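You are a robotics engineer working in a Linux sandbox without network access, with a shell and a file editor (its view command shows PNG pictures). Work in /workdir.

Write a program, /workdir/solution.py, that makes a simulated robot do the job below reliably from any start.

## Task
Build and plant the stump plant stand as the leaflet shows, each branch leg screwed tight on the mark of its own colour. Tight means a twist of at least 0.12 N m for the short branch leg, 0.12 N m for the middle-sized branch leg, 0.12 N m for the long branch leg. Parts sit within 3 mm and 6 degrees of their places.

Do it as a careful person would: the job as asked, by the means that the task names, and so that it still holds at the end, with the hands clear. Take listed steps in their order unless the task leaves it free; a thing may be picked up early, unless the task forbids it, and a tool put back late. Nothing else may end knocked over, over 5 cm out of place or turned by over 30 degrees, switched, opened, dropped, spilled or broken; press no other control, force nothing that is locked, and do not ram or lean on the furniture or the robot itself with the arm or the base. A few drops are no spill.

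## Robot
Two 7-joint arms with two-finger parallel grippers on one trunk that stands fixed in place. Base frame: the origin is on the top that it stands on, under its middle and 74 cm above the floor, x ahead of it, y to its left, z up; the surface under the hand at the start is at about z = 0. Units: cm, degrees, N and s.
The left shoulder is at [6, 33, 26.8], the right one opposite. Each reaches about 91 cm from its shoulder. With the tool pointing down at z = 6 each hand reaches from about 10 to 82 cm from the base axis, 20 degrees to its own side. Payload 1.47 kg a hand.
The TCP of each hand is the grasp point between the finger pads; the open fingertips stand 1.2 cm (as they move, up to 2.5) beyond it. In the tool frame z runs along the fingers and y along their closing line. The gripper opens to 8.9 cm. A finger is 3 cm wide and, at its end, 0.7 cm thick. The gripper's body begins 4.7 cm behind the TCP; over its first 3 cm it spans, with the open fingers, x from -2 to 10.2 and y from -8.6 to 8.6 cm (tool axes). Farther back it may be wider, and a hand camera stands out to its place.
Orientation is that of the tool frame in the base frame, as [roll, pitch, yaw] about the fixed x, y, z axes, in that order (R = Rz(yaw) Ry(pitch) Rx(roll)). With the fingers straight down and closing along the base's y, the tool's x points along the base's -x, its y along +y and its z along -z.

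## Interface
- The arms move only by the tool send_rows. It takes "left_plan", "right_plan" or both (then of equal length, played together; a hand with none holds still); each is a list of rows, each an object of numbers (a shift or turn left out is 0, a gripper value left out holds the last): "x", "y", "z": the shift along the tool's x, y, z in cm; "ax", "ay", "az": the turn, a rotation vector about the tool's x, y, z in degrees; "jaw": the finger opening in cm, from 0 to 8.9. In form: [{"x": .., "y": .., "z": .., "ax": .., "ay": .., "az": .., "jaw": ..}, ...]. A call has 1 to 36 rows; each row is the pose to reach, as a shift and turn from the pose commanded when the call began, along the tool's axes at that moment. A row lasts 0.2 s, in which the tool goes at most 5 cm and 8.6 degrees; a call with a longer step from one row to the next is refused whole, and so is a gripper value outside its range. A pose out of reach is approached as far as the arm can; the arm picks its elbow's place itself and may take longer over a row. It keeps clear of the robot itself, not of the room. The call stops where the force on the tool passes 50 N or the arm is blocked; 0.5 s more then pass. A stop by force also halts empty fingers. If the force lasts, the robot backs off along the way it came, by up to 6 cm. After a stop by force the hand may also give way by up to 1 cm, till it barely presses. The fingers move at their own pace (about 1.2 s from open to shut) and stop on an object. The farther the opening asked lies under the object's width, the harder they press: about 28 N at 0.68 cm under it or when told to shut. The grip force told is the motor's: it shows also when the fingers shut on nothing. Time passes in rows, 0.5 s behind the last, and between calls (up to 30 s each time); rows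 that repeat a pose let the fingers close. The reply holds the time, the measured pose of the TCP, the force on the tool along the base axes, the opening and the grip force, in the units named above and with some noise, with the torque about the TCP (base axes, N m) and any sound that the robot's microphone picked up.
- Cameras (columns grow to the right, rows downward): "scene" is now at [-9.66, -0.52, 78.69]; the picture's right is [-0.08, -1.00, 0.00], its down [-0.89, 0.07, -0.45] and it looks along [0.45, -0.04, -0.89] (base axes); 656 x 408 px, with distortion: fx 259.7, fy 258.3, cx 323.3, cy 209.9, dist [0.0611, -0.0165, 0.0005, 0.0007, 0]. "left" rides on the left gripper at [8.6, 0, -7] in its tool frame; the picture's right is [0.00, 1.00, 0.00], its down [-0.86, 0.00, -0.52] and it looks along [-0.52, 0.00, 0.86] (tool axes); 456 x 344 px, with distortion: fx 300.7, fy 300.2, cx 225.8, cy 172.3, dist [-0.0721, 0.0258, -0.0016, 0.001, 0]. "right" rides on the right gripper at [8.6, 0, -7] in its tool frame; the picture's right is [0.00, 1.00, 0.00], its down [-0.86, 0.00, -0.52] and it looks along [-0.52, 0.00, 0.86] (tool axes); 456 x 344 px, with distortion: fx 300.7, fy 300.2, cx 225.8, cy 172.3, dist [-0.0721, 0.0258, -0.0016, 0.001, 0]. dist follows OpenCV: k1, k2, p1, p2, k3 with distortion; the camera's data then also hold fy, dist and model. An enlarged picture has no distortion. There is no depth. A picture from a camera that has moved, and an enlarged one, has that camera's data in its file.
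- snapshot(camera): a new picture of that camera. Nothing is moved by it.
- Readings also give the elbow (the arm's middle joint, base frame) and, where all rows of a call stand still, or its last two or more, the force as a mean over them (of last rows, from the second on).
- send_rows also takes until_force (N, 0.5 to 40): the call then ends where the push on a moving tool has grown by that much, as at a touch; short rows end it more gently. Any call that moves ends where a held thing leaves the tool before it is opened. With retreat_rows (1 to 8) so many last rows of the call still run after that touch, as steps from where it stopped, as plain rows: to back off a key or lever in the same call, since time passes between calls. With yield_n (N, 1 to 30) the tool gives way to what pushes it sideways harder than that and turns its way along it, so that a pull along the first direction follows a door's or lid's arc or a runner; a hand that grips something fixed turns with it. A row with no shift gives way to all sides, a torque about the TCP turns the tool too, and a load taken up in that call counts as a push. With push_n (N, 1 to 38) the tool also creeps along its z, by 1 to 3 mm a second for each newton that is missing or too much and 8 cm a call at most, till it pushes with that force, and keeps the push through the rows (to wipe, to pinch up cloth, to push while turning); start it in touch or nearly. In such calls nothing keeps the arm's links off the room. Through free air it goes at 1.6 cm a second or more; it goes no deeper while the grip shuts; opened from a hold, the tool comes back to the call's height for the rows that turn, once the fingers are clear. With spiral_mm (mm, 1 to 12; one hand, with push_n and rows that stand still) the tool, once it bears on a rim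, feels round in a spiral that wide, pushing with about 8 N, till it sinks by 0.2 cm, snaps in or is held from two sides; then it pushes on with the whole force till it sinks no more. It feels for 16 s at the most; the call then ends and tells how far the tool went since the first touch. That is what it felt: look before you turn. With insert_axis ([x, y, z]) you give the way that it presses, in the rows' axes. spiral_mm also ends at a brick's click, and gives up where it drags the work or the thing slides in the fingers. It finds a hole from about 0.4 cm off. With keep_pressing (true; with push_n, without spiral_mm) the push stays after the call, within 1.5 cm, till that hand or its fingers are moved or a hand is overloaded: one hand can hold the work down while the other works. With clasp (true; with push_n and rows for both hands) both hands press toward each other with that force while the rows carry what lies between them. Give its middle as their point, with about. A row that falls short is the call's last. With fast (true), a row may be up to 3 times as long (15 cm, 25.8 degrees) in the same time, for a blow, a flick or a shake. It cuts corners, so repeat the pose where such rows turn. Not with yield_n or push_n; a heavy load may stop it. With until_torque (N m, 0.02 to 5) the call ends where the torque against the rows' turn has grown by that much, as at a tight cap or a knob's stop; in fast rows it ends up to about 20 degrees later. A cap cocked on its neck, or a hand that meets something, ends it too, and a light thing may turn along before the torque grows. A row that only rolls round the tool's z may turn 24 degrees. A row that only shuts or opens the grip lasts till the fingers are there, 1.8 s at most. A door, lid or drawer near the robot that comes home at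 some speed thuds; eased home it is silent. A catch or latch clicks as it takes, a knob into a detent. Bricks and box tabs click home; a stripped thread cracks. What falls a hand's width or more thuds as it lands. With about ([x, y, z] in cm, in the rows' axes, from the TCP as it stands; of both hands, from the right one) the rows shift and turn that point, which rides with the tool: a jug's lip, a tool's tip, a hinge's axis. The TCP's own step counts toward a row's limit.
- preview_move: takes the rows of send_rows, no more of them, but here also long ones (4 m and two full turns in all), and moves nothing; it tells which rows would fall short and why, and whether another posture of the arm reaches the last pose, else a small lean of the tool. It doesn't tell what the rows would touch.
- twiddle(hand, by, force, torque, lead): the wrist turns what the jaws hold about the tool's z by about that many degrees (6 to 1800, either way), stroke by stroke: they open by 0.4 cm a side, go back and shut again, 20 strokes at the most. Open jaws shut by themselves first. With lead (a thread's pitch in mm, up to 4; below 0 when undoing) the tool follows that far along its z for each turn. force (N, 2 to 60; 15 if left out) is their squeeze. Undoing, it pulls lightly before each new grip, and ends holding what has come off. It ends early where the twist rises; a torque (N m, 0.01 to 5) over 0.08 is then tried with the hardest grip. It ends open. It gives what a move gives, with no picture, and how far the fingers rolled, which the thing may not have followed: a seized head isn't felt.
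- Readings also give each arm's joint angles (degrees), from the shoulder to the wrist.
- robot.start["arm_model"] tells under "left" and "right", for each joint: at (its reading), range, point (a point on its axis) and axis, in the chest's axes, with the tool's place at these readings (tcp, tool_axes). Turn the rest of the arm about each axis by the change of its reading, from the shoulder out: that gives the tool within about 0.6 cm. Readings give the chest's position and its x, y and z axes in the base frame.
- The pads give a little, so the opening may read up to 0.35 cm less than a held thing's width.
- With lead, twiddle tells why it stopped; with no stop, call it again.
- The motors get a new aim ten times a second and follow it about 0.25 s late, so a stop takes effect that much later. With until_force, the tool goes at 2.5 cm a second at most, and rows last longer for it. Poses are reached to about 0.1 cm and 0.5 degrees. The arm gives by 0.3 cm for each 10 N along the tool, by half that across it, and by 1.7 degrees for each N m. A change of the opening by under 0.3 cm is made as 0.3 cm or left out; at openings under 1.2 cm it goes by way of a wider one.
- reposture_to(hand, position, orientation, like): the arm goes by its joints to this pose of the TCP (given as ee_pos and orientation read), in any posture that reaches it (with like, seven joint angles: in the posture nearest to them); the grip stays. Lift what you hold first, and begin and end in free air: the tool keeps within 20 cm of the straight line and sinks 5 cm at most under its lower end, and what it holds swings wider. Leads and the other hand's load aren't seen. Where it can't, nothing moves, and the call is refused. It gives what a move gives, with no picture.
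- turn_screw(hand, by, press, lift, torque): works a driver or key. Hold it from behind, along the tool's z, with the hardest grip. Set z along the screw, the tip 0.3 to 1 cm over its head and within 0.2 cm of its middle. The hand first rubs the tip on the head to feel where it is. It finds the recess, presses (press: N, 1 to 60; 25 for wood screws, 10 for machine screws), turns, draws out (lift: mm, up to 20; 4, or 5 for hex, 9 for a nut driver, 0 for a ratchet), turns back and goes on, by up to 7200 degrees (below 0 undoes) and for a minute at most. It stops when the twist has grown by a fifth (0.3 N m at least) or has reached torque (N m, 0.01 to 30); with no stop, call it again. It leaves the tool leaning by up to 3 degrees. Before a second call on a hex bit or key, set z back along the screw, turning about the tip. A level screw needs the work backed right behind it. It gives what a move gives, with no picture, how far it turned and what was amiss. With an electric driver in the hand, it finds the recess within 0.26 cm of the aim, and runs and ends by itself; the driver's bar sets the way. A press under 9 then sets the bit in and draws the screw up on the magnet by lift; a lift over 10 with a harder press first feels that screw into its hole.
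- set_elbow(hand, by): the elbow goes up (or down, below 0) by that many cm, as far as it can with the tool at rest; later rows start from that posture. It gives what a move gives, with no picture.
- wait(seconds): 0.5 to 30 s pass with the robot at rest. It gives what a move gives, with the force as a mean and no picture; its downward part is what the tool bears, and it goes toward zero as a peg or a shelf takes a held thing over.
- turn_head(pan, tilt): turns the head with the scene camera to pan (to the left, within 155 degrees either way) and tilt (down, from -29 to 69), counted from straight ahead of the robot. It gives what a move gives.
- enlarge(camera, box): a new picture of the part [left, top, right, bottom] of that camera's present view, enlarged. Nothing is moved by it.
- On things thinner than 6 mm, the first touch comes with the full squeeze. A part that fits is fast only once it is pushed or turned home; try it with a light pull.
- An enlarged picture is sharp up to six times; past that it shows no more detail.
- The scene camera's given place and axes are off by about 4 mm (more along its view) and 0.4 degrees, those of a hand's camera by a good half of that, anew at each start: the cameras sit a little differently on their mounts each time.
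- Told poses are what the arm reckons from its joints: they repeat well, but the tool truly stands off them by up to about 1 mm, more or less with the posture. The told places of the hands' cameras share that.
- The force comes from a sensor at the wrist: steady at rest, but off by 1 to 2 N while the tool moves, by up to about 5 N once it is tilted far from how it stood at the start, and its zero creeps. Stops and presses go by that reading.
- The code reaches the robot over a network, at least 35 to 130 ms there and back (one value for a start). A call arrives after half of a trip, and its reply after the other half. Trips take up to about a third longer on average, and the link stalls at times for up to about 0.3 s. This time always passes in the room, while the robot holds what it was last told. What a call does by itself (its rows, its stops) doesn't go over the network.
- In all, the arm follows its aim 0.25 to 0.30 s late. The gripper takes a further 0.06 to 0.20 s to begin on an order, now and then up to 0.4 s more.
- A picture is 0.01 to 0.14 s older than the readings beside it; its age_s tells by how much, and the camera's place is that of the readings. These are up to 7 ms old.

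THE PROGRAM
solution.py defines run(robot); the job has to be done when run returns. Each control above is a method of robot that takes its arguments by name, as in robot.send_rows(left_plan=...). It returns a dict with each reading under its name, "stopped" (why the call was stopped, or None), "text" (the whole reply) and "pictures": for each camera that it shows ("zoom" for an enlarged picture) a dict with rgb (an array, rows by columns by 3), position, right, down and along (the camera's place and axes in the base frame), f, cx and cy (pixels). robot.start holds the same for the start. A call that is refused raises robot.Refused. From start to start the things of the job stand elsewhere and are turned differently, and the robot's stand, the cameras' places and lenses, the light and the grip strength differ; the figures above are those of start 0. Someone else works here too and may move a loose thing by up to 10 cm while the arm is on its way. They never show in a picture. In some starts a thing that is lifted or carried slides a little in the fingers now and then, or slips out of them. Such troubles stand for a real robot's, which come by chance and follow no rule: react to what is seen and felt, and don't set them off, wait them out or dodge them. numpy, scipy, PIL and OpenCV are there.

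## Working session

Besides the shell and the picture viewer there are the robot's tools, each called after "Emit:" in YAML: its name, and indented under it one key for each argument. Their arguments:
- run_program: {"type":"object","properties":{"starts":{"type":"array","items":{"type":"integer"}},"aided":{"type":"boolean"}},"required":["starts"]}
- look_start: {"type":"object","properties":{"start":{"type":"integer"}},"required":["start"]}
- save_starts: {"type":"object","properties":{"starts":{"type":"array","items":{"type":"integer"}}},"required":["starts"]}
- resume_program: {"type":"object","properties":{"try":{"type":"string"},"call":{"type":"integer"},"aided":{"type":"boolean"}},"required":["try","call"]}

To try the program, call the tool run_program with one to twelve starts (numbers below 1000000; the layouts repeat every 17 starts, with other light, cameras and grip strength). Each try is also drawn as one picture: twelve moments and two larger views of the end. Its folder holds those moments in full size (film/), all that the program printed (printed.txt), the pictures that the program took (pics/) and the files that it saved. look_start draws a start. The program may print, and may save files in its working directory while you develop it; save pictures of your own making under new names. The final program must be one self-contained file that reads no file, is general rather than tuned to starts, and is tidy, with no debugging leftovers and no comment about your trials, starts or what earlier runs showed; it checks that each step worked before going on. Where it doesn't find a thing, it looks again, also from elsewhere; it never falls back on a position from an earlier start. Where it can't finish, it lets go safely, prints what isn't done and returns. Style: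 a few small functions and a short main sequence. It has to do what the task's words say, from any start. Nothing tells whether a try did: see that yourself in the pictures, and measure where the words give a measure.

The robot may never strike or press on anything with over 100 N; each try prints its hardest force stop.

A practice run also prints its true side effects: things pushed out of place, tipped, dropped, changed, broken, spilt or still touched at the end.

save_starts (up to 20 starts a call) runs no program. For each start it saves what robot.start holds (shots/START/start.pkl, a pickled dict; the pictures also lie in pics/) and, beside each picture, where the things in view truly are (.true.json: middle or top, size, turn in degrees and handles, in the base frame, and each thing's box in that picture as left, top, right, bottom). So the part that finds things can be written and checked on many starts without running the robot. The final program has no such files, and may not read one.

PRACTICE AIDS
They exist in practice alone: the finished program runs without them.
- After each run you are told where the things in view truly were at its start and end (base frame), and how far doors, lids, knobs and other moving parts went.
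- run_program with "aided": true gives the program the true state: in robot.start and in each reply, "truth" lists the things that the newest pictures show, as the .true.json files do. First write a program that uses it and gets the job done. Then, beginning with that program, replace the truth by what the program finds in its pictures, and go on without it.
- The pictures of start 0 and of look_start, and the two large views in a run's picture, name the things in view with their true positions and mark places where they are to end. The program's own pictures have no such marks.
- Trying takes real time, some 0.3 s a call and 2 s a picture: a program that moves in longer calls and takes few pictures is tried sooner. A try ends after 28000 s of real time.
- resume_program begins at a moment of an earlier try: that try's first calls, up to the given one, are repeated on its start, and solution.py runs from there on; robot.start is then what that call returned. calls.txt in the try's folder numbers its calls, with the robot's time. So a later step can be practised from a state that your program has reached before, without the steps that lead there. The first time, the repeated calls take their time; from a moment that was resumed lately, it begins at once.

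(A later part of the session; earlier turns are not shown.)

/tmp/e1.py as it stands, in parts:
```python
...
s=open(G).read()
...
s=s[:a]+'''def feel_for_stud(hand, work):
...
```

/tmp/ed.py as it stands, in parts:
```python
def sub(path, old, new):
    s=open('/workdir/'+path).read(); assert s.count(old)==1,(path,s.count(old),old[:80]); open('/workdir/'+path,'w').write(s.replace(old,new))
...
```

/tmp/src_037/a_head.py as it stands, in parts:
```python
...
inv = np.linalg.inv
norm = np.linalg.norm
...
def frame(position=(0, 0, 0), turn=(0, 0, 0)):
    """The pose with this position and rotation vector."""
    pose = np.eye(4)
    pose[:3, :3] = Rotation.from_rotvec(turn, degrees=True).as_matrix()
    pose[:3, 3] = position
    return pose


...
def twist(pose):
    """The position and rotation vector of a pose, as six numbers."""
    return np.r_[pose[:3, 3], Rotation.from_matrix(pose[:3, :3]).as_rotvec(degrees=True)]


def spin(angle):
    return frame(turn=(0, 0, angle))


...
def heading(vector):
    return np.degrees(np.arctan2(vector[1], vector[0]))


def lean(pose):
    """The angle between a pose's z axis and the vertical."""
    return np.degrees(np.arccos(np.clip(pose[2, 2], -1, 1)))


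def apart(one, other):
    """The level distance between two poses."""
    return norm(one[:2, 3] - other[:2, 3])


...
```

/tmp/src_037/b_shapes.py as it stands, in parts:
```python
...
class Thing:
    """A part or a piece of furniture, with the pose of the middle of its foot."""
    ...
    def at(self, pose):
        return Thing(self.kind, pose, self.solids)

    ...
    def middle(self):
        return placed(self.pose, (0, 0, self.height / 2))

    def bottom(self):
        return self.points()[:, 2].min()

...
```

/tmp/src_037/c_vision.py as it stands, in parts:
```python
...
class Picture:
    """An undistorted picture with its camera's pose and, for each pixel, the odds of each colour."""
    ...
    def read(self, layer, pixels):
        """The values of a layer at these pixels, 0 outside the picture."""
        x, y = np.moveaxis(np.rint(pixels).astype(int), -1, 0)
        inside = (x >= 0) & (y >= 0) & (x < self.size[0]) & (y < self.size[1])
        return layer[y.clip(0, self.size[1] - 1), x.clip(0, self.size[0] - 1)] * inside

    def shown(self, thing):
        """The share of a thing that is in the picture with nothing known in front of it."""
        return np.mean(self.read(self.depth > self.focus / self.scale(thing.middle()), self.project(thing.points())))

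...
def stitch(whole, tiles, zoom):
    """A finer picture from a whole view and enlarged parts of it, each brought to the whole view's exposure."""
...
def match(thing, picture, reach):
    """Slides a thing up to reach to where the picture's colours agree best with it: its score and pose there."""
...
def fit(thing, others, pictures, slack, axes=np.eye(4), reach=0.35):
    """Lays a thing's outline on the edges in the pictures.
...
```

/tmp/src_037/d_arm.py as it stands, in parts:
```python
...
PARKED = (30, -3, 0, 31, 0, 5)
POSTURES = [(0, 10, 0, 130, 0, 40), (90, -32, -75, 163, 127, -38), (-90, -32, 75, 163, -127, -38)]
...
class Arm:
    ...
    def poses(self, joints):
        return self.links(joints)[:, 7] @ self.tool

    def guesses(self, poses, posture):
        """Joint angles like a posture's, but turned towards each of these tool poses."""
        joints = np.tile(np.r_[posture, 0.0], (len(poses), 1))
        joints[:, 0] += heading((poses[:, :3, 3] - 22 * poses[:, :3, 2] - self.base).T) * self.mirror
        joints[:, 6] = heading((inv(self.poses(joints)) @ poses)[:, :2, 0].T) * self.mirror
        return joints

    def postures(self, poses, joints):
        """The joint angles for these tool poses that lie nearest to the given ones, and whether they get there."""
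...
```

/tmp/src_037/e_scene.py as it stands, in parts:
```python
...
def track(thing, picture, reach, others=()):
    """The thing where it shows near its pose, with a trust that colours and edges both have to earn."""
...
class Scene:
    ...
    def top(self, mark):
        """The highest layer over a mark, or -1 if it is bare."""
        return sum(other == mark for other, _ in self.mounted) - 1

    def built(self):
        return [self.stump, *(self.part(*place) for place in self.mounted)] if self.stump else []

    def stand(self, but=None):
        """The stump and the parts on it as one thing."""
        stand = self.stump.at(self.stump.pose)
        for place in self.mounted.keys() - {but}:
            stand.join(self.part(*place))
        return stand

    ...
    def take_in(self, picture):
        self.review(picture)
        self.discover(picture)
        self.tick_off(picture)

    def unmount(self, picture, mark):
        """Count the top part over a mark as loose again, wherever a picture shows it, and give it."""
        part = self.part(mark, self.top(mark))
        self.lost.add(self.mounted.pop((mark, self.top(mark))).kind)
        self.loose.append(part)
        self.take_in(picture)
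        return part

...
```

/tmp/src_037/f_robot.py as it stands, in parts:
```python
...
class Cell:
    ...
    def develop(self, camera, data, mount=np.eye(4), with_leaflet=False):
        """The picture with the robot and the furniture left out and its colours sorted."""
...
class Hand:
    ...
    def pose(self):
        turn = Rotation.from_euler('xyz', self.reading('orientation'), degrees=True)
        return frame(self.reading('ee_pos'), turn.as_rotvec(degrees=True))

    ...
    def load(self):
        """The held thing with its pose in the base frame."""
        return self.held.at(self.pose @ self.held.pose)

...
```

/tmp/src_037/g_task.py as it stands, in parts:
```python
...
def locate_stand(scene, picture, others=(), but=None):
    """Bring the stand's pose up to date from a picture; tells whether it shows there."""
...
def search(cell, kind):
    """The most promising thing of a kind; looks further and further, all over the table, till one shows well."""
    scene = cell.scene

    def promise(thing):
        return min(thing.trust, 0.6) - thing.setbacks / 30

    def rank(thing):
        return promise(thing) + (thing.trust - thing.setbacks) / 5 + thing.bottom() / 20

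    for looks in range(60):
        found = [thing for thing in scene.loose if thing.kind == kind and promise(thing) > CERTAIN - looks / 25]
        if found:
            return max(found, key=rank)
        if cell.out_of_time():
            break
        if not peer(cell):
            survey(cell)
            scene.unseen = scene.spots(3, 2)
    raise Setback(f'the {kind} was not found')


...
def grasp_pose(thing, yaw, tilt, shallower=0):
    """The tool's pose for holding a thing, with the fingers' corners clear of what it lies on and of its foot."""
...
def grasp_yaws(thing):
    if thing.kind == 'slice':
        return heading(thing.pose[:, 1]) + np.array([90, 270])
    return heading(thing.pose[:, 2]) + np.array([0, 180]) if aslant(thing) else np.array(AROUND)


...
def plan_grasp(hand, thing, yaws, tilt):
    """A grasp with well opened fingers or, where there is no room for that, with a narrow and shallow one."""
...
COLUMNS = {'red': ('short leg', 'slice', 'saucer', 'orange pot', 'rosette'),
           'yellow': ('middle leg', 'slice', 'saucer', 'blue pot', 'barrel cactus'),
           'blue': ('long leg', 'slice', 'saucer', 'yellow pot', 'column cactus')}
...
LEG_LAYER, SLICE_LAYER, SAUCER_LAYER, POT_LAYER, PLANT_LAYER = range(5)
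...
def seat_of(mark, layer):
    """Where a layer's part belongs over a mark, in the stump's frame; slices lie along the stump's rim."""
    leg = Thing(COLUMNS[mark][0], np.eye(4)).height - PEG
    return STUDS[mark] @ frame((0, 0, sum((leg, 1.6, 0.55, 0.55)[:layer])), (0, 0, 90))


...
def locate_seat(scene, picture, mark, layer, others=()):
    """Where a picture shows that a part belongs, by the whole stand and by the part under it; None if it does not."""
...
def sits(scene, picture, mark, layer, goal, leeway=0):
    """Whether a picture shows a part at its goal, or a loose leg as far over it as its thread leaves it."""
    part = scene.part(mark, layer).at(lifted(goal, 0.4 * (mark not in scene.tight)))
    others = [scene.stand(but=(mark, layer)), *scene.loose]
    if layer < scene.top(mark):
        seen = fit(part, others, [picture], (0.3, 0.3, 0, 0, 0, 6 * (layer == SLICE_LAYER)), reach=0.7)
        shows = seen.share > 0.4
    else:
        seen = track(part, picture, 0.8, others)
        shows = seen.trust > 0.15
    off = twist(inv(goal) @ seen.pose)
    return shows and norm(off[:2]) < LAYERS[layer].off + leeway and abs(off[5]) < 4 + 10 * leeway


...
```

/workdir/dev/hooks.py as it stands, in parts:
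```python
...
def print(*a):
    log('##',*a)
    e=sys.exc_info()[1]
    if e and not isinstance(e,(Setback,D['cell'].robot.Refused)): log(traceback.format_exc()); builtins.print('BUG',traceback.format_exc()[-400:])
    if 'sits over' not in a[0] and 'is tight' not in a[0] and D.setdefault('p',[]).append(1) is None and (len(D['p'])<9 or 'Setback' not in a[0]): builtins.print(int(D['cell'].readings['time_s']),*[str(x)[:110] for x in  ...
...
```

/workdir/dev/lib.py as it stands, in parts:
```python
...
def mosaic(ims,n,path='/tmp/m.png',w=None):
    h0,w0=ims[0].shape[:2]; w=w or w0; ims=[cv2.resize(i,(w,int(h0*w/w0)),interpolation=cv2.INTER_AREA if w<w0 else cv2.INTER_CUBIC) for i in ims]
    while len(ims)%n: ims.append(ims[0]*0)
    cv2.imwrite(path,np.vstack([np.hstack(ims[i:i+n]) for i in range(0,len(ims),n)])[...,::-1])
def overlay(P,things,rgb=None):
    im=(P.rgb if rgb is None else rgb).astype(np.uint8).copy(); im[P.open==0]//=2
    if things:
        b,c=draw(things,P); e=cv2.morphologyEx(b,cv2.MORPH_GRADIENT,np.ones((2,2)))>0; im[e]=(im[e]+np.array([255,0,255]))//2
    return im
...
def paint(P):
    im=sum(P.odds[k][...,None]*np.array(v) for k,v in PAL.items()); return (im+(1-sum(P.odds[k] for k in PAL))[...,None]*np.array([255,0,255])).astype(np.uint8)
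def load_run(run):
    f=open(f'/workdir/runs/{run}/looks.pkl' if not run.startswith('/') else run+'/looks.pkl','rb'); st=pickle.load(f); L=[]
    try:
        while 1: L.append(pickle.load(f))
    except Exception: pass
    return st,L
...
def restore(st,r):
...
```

View /tmp/m.png

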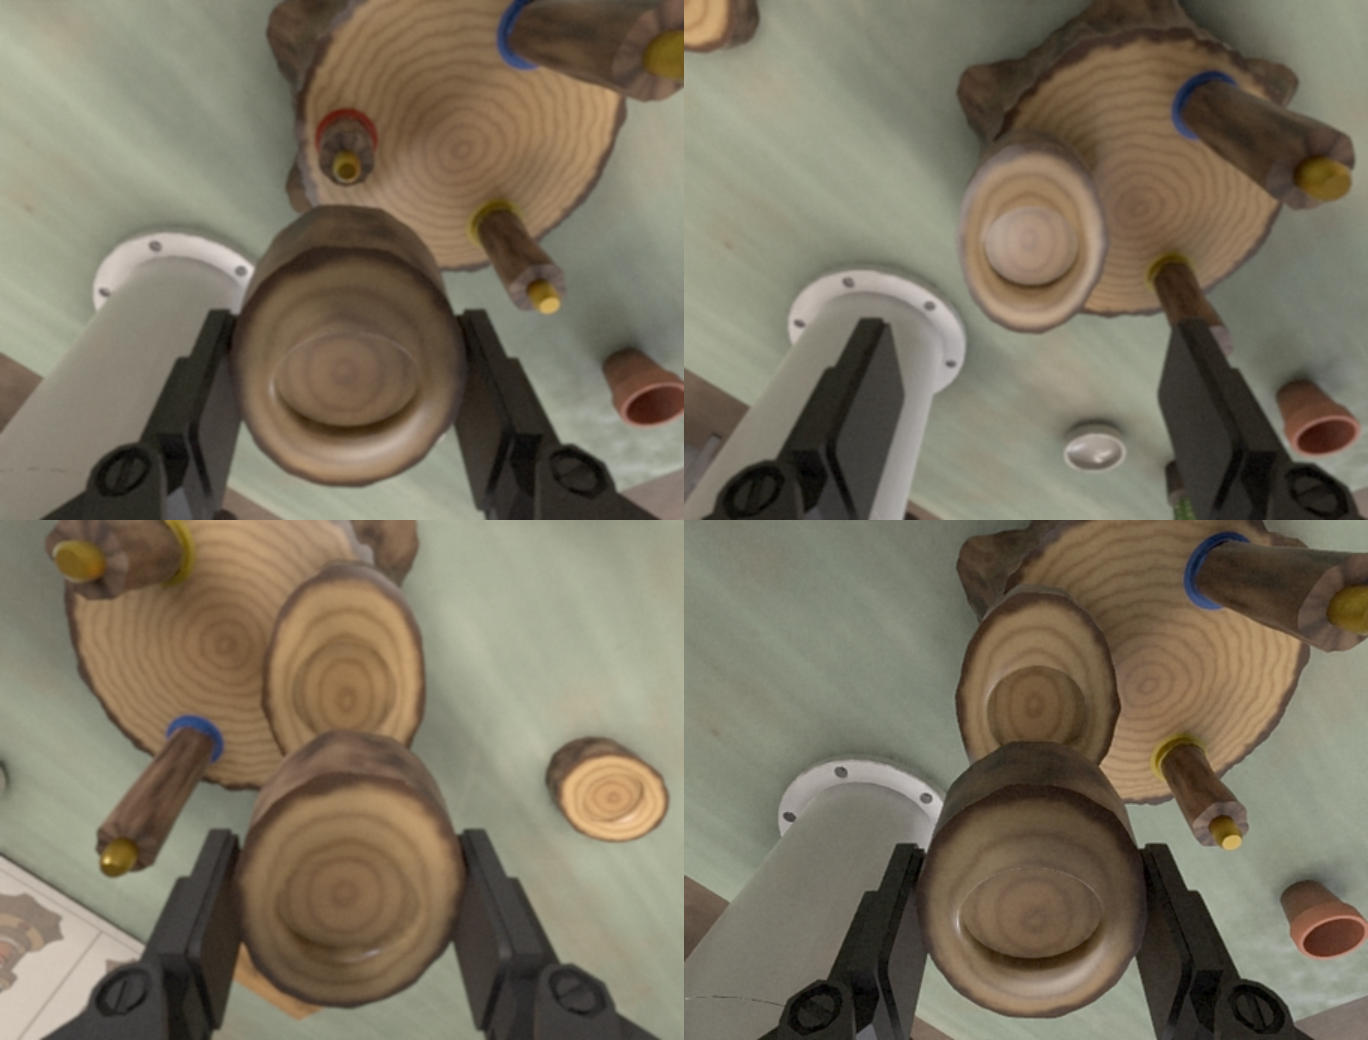

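```bash
cd /workdir; cat > /tmp/r100.py <<'E'
exec(open('/workdir/dev/lib.py').read())
import json
st,L=load_run('031_start66')
k=next(r['k'] for r in L if ('red',1) in r['mounted'])
def pic(n):
    f=f'/workdir/runs/037_start100/pics/{n}_zoom'; d=json.load(open(f+'.json')); d['rgb']=cv2.imread(f+'.png')[...,::-1].copy(); return d
def setup(n,side,width=7.3):
    c,P,_=restore(st,L[k]); s=c.scene; d=pic(n)
    s.stump.pose=frame((26.7,-33.3,s.stump.pose[2,3]),(0,0,heading(s.stump.pose[:,0])))
    for h in c.hands:
        if h.side==side:
            tool=Picture(d).pose@inv(h.camera); q,ok=h.arm.postures(tool[None],h.arm.guesses(tool[None],POSTURES[0])); q=q[0]
        else: q=np.r_[PARKED,0.]; tool=h.arm.poses(q[None])[0]
        c.readings.update({h.side+'_joint angles':q,h.side+'_ee_pos':tool[:3,3],h.side+'_orientation':Rotation.from_matrix(tool[:3,:3]).as_euler('xyz',degrees=True),h.side+'_grip_width':width})
        h.held=None; h.parked=h.side!=side
    s.loose=[t for t in s.loose if t.kind!='slice']+[Thing('slice',frame((35.9,-8.8,0),(0,0,35))),Thing('slice',frame((17,-16,0),(0,0,35)))]
    for t in s.loose[-2:]: t.trust=.7
    s.mounted['red',1].trust=.6; s.mounted['red',1].error=.3
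    return c,c.develop(side,d),d
def sl(s): return [(round(float(t.trust),2),t.middle().round(1).tolist(),round(lean(t.pose))) for t in s.loose if t.kind=='slice']
if __name__=='__main__':
    c,P,d=setup('489','left'); s=c.scene
    g=locate_seat(s,P,'red',1,[s.part('red',1)]); print('goal',g is not None and twist(g))
    if g is not None:
        part=s.part('red',1).at(g); o=[s.stand(but=('red',1))]; seen=track(part,P,.8,o); f=fit(part,o,[P],(.3,.3,0,0,0,6),reach=.7)
        print('track',seen.trust,twist(inv(g)@seen.pose).round(2),'fit',f.share,twist(inv(g)@f.pose).round(2),match(part,P,.8)[0])
    mosaic([overlay(P,s.built()),paint(P)],2)
    s.unmount(P,'red'); print(sl(s))
    for h in c.hands: h.parked=True
    c2,_,_=restore(st,L[4]); c.readings.update(c2.readings); c.table_colours.update(c2.table_colours)
    ns=sorted(int(os.path.basename(f).split('_')[0]) for f in glob.glob('/workdir/runs/037_start100/pics/*_zoom.png')); ns=[n for n in ns if 528<n<556]
    H=c.develop('scene',stitch(pic(ns[1]),[pic(n) for n in ns[2:]],3)); locate_stand(s,H); s.take_in(H); print('survey',sl(s))
    t=track(Thing('slice',s.stump.pose@seat_of('red',1)),H,1); print('head trust',t.trust)
    t=Thing('slice',s.stump.pose@seat_of('red',1)); t.trust=.6; s.loose=[x for x in s.loose if apart(x.pose,t.pose)>3]+[t]
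    print([ (p and (p.hand.side,round(p.cost,1))) for p in [plan_grasp(h,t,grasp_yaws(t),0) for h in c.hands]])
    for n,side in (('506','right'),('580','left'),('479','left')):
        c,P,d=setup(n,side,5.7); s=c.scene; del s.mounted['red',1]; h=[h for h in c.hands if h.side==side][0]; m=Thing('slice',np.eye(4)); h.held=m.at(inv(grasp_pose(m,90,0)))
        g=locate_seat(s,P,'red',1,[h.load()]); seen=track(m.at(g),P,.8,[s.stand(),h.load()]); print(n,seen.trust,twist(inv(g)@seen.pose).round(2))
E
OMP_NUM_THREADS=1 python3 /tmp/r100.py
```

```text
goal [  23.09737689  -30.06511206    8.05         -0.           -0.         -129.77856438]
track 0.367382845095491 [-0.01 -0.02  0.    0.    0.    6.84] fit 0.7777777777777778 [-0.01 -0.02  0.    0.    0.    0.81] 0.47297120468189036
[(0.7, [35.9, -8.8, 1.0], 0), (0.7, [17.0, -16.0, 1.0], 0), (0.38, [23.1, -30.0, 9.0], 0)]
survey [(0.38, [23.1, -30.0, 9.0], 0), (0.75, [16.0, -11.9, 1.0], 0), (0.79, [31.9, -12.1, 1.0], 0)]
head trust 0.6100324672763845
[('left', np.float64(1.3)), ('right', np.float64(4.8))]
506 0.4219889373323356 [ 0.11  0.02  0.    0.    0.   -1.24]
580 0.4747387474614037 [0.   0.05 0.   0.   0.   1.01]
479 0.14699765694242958 [-1.27  1.33  0.    0.    0.   10.47]
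```

View /tmp/m.png

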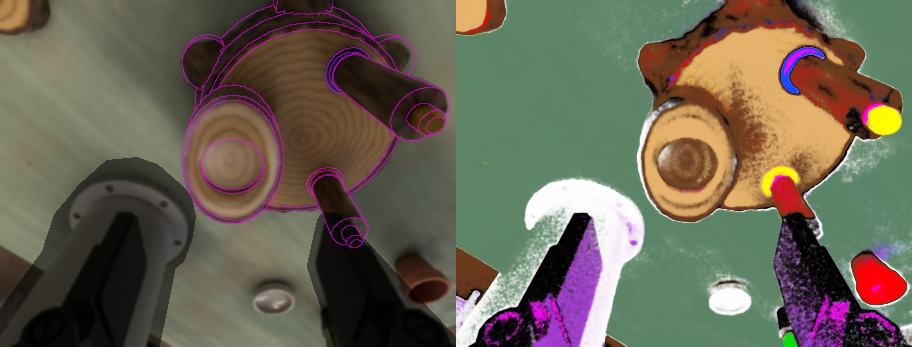

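```bash
cd /workdir; cat > /tmp/yaw.py <<'E'
__name__='x'
exec(open('/tmp/r100.py').read())
def measures(s,P,m):
    g=locate_seat(s,P,m,1,[s.part(m,1)])
    if g is None: return None
    o=[s.stand(but=(m,1))]; out=[]
    for a in (0,-8,8):
        g2=g@spin(-a); part=s.part(m,1).at(g2); seen=track(part,P,.8,o)
        f=fit(seen,o,[P],(.3,.3,0,0,0,6),reach=.7); f0=fit(part,o,[P],(.3,.3,0,0,0,6),reach=.7)
        out+=[twist(inv(g)@x.pose)[5] for x in (seen,f,f0)]
    return np.array(out)
R=[]
if sys.argv[1]=='0':
    c,P,d=setup('489','left'); print('100',measures(c.scene,P,'red').round(1))
for run in sorted(glob.glob('/workdir/runs/03[12]_start*'))[int(sys.argv[1])::2][:8]:
    st,L=load_run(run); seen=set()
    for r in L:
        for m in COLUMNS:
            if (m,1) in r['mounted'] and m not in seen and r['camera']!='scene':
                seen.add(m); c,P,d=restore(st,r); x=measures(c.scene,P,m)
                if x is not None:
                    R.append(x)
                    if np.abs(x).max()>3: print(run[-11:],m,x.round(1))
R=np.array(R); print(len(R),'mean',R.mean(0).round(1),'std',R.std(0).round(1),'max',np.abs(R).max(0).round(1))
E
(OMP_NUM_THREADS=1 timeout 300 python3 /tmp/yaw.py 0 > /tmp/y0 2>&1 & OMP_NUM_THREADS=1 timeout 300 python3 /tmp/yaw.py 1 >/tmp/y1 2>&1; wait); cat /tmp/y0 /tmp/y1
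```

```text
100 [-1.5  1.5  1.4 -2.7  1.6  6.2 -1.8  3.   0.2]
031_start65 red [  3.3  -2.7  -3.2  -4.4  -3.8  -3.  -13.2  -4.7  -3.8]
031_start67 yellow [11.5  1.4  1.3 13.6  1.6  1.6  0.4  1.1 -0.2]
031_start69 yellow [10.6  6.1 -0.9 12.6  7.2 -0.2 -2.4 -2.6 -3.5]
032_start77 yellow [ 3.6 -0.4 -0.4 -3.4 -0.6  0.1 -0.8 -0.9 -1.3]
21 mean [ 1.6  0.3 -0.1  1.3  0.3  0.3 -0.6 -0.3 -0.8] std [3.4 1.7 1.1 4.2 2.  1.  3.  1.4 1.2] max [11.5  6.1  3.2 13.6  7.2  3.  13.2  4.7  3.8]
031_start62 yellow [5.4 6.  5.6 6.5 6.4 6.6 5.8 5.8 5.3]
031_start70 red [-3.1 -2.5 -2.1 -1.8 -2.3 -0.7 -1.8 -2.3 -2.8]
032_start78 red [-3.9 -3.3 -2.4 -4.  -3.1 -1.2 -0.5 -2.5 -2.9]
17 mean [ 0.   0.   0.1  0.2  0.1  0.7  0.5  0.1 -0.4] std [2.  2.  1.8 2.2 2.  1.8 1.8 1.9 1.8] max [5.4 6.  5.6 6.5 6.4 6.6 5.8 5.8 5.3]
```

```bash
cd /workdir; python3 - <<'E'
exec(open('/tmp/ed.py').read())
sub('src/g_task.py',"""    if layer < scene.top(mark):
        seen = fit(""","""    if layer < scene.top(mark) or layer == SLICE_LAYER:
        seen = fit(""")
sub('src/g_task.py',"""    \"\"\"The most promising thing of a kind; looks further and further, all over the table, till one shows well.\"\"\"
""","""    \"\"\"The most promising thing of a kind; looks further and further, all over the table, till one shows well.

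    One that lies up on the stand is in the way, and so comes first.
    \"\"\"
""")
sub('src/g_task.py',"return min(thing.trust, 0.6) - thing.setbacks / 30","return min(thing.trust + max(thing.bottom() - 2, 0) / 20, 0.6) - thing.setbacks / 30")
E
cat > /tmp/yaw2.py <<'E'
__name__='x'
exec(open('/tmp/r100.py').read())
def both(s,P,m):
    g=locate_seat(s,P,m,1,[s.part(m,1)])
    if g is None: return None
    o=[s.stand(but=(m,1))]; part=s.part(m,1).at(g); f=fit(part,o,[P],(.3,.3,0,0,0,6),reach=.7); off=twist(inv(g)@f.pose)
    return np.r_[sits(s,P,m,1,g),f.share,norm(off[:2]),abs(off[5]),match(part,P,.2)[0],P.shown(part)]
A,B=[],[]
for run in sorted(glob.glob('/workdir/runs/03[12]_start*'))[int(sys.argv[1])::2][:10]:
    st,L=load_run(run); seen=set()
    for r in L:
        for m in COLUMNS:
            if (m,1) in r['mounted'] and m not in seen and r['camera']!='scene':
                seen.add(m); c,P,d=restore(st,r); s=c.scene; x=both(s,P,m)
                if x is not None: A.append(x)
                for m2 in COLUMNS:
                    if (m2,1) not in s.mounted:
                        s.mounted[m2,1]=Thing('slice',seat_of(m2,1)); x=both(s,P,m2); del s.mounted[m2,1]
                        if x is not None: B.append(x)
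A,B=np.array(A),np.array(B)
print('present',len(A),A[:,0].sum(),'min',A.min(0).round(2),'max',A.max(0).round(2)); print(A[A[:,0]==0].round(2))
print('absent',len(B),B[:,0].sum(),'max',B.max(0).round(2)); print(B[B[:,1]>.4].round(2))
if sys.argv[1]=='0':
    c,P,d=setup('489','left'); s=c.scene; print(both(s,P,'red').round(2)); s.unmount(P,'red'); print(sl(s),search(c,'slice').middle())
E
(OMP_NUM_THREADS=1 timeout 300 python3 /tmp/yaw2.py 0 > /tmp/y0 2>&1 & OMP_NUM_THREADS=1 timeout 300 python3 /tmp/yaw2.py 1 >/tmp/y1 2>&1; wait); cat /tmp/y0 /tmp/y1
```

```text
present 24 9.0 min [0.   0.8  0.04 0.04 0.42 1.  ] max [1.   0.95 0.19 3.56 0.82 1.  ]
[[0.   0.88 0.16 0.16 0.75 1.  ]
 [0.   0.95 0.09 0.46 0.75 1.  ]
 [0.   0.86 0.08 0.89 0.73 1.  ]
 [0.   0.83 0.08 3.56 0.56 1.  ]
 [0.   0.87 0.12 0.07 0.72 1.  ]
 [0.   0.9  0.11 0.29 0.78 1.  ]
 [0.   0.81 0.06 1.25 0.74 1.  ]
 [0.   0.85 0.07 0.46 0.66 1.  ]
 [0.   0.9  0.04 1.1  0.71 1.  ]
 [0.   0.83 0.1  1.45 0.68 1.  ]
 [0.   0.84 0.1  0.84 0.78 1.  ]
 [0.   0.87 0.1  0.04 0.79 1.  ]
 [0.   0.9  0.06 0.45 0.78 1.  ]
 [0.   0.86 0.09 1.17 0.72 1.  ]
 [0.   0.9  0.11 1.57 0.72 1.  ]]
absent 24 0.0 max [ 0.    0.5   0.88 17.21  0.23  0.88]
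[[0.   0.5  0.22 8.99 0.12 0.82]]
Traceback (most recent call last):
  File "/tmp/yaw2.py", line 24, in <module>
    c,P,d=setup('489','left'); s=c.scene; print(both(s,P,'red').round(2)); s.unmount(P,'red'); print(sl(s),search(c,'slice').middle())
                                                ^^^^^^^^^^^^^^^^^^^^^
AttributeError: 'NoneType' object has no attribute 'round'
present 23 8.0 min [0.   0.78 0.04 0.01 0.58 1.  ] max [1.   0.9  0.18 5.62 0.8  1.  ]
[[0.   0.9  0.05 5.62 0.58 1.  ]
 [0.   0.83 0.04 0.24 0.71 1.  ]
 [0.   0.89 0.11 0.46 0.74 1.  ]
 [0.   0.86 0.09 0.35 0.73 1.  ]
 [0.   0.89 0.04 0.41 0.72 1.  ]
 [0.   0.8  0.12 2.05 0.8  1.  ]
 [0.   0.8  0.09 2.1  0.72 1.  ]
 [0.   0.86 0.08 1.31 0.75 1.  ]
 [0.   0.83 0.18 2.39 0.62 1.  ]
 [0.   0.83 0.04 0.07 0.73 1.  ]
 [0.   0.87 0.1  0.29 0.8  1.  ]
 [0.   0.81 0.08 0.01 0.75 1.  ]
 [0.   0.8  0.09 0.51 0.61 1.  ]
 [0.   0.84 0.14 0.02 0.75 1.  ]
 [0.   0.82 0.13 0.12 0.75 1.  ]]
absent 24 0.0 max [ 0.    0.46  1.1  10.21  0.18  0.91]
[[0.   0.44 0.9  3.22 0.14 0.37]
 [0.   0.46 0.69 6.63 0.07 0.41]
 [0.   0.43 0.61 1.71 0.11 0.41]]
```

```bash
cd /workdir; python3 - <<'E'
exec(open('/tmp/ed.py').read())
sub('src/g_task.py',"        shows = seen.share > 0.4\n","        shows = seen.share > (0.4 if layer < scene.top(mark) else 0.6)\n")
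s=open('/tmp/yaw2.py').read()
s=s.replace("def both(s,P,m):\n","def both(s,P,m):\n    s.tight=set(COLUMNS)\n")
i=s.index("if sys.argv[1]=='0':"); tail=s[i:]; s=s[:i].replace("A,B=[],[]",tail+"A,B=[],[]")
open('/tmp/yaw2.py','w').write(s)
E
(OMP_NUM_THREADS=1 timeout 300 python3 /tmp/yaw2.py 0 > /tmp/y0 2>&1 & OMP_NUM_THREADS=1 timeout 300 python3 /tmp/yaw2.py 1 >/tmp/y1 2>&1; wait); cat /tmp/y0 /tmp/y1
dev/build.sh dev; (OMP_NUM_THREADS=1 timeout 300 python3 dev/fake.py 15 2>&1 | tail -5); dev/build.sh; python3 -m py_compile solution.py; diff /tmp/solution_037.py solution.py; awk 'length>120' solution.py | wc -l
```

```text
[1.   0.79 0.02 0.85 0.48 1.  ]
[(0.7, [35.9, -8.8, 1.0], 0), (0.7, [17.0, -16.0, 1.0], 0), (0.38, [23.1, -30.0, 9.0], 0)] [ 23.10241386 -30.04382342   9.05      ]
present 24 24.0 min [1.   0.81 0.04 0.12 0.42 1.  ] max [1.   0.94 0.19 3.56 0.8  1.  ]
[]
absent 24 0.0 max [ 0.    0.44  0.88 17.03  0.32  0.88]
[[0.   0.44 0.28 0.99 0.32 0.64]]
present 23 21.0 min [0.   0.78 0.04 0.02 0.57 1.  ] max [1.   0.91 0.17 5.55 0.8  1.  ]
[[0.   0.91 0.05 5.55 0.6  1.  ]
 [0.   0.88 0.07 4.6  0.76 1.  ]]
absent 24 0.0 max [0.   0.47 1.08 8.6  0.2  0.91]
[[0.   0.47 0.7  5.22 0.04 0.41]]
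2104 solution.py
== 15
837 The stand is built and planted.
real 88 cpu 89
hits []
1987 solution.py
1311c1311,1314
<     """The most promising thing of a kind; looks further and further, all over the table, till one shows well."""
---
>     """The most promising thing of a kind; looks further and further, all over the table, till one shows well.
> 
>     One that lies up on the stand is in the way, and so comes first.
>     """
1315c1318
<         return min(thing.trust, 0.6) - thing.setbacks / 30
---
>         return min(thing.trust + max(thing.bottom() - 2, 0) / 20, 0.6) - thing.setbacks / 30
1785c1788
<     if layer < scene.top(mark):
---
>     if layer < scene.top(mark) or layer == SLICE_LAYER:
1787c1790
<         shows = seen.share > 0.4
---
>         shows = seen.share > (0.4 if layer < scene.top(mark) else 0.6)
0
```

```bash
cd /workdir; cp -r src /tmp/src_038; cp solution.py /tmp/solution_038.py; grep -nE "open\(|pickle|truth|hooks|TODO" solution.py | head
```

```text
(no output)
```

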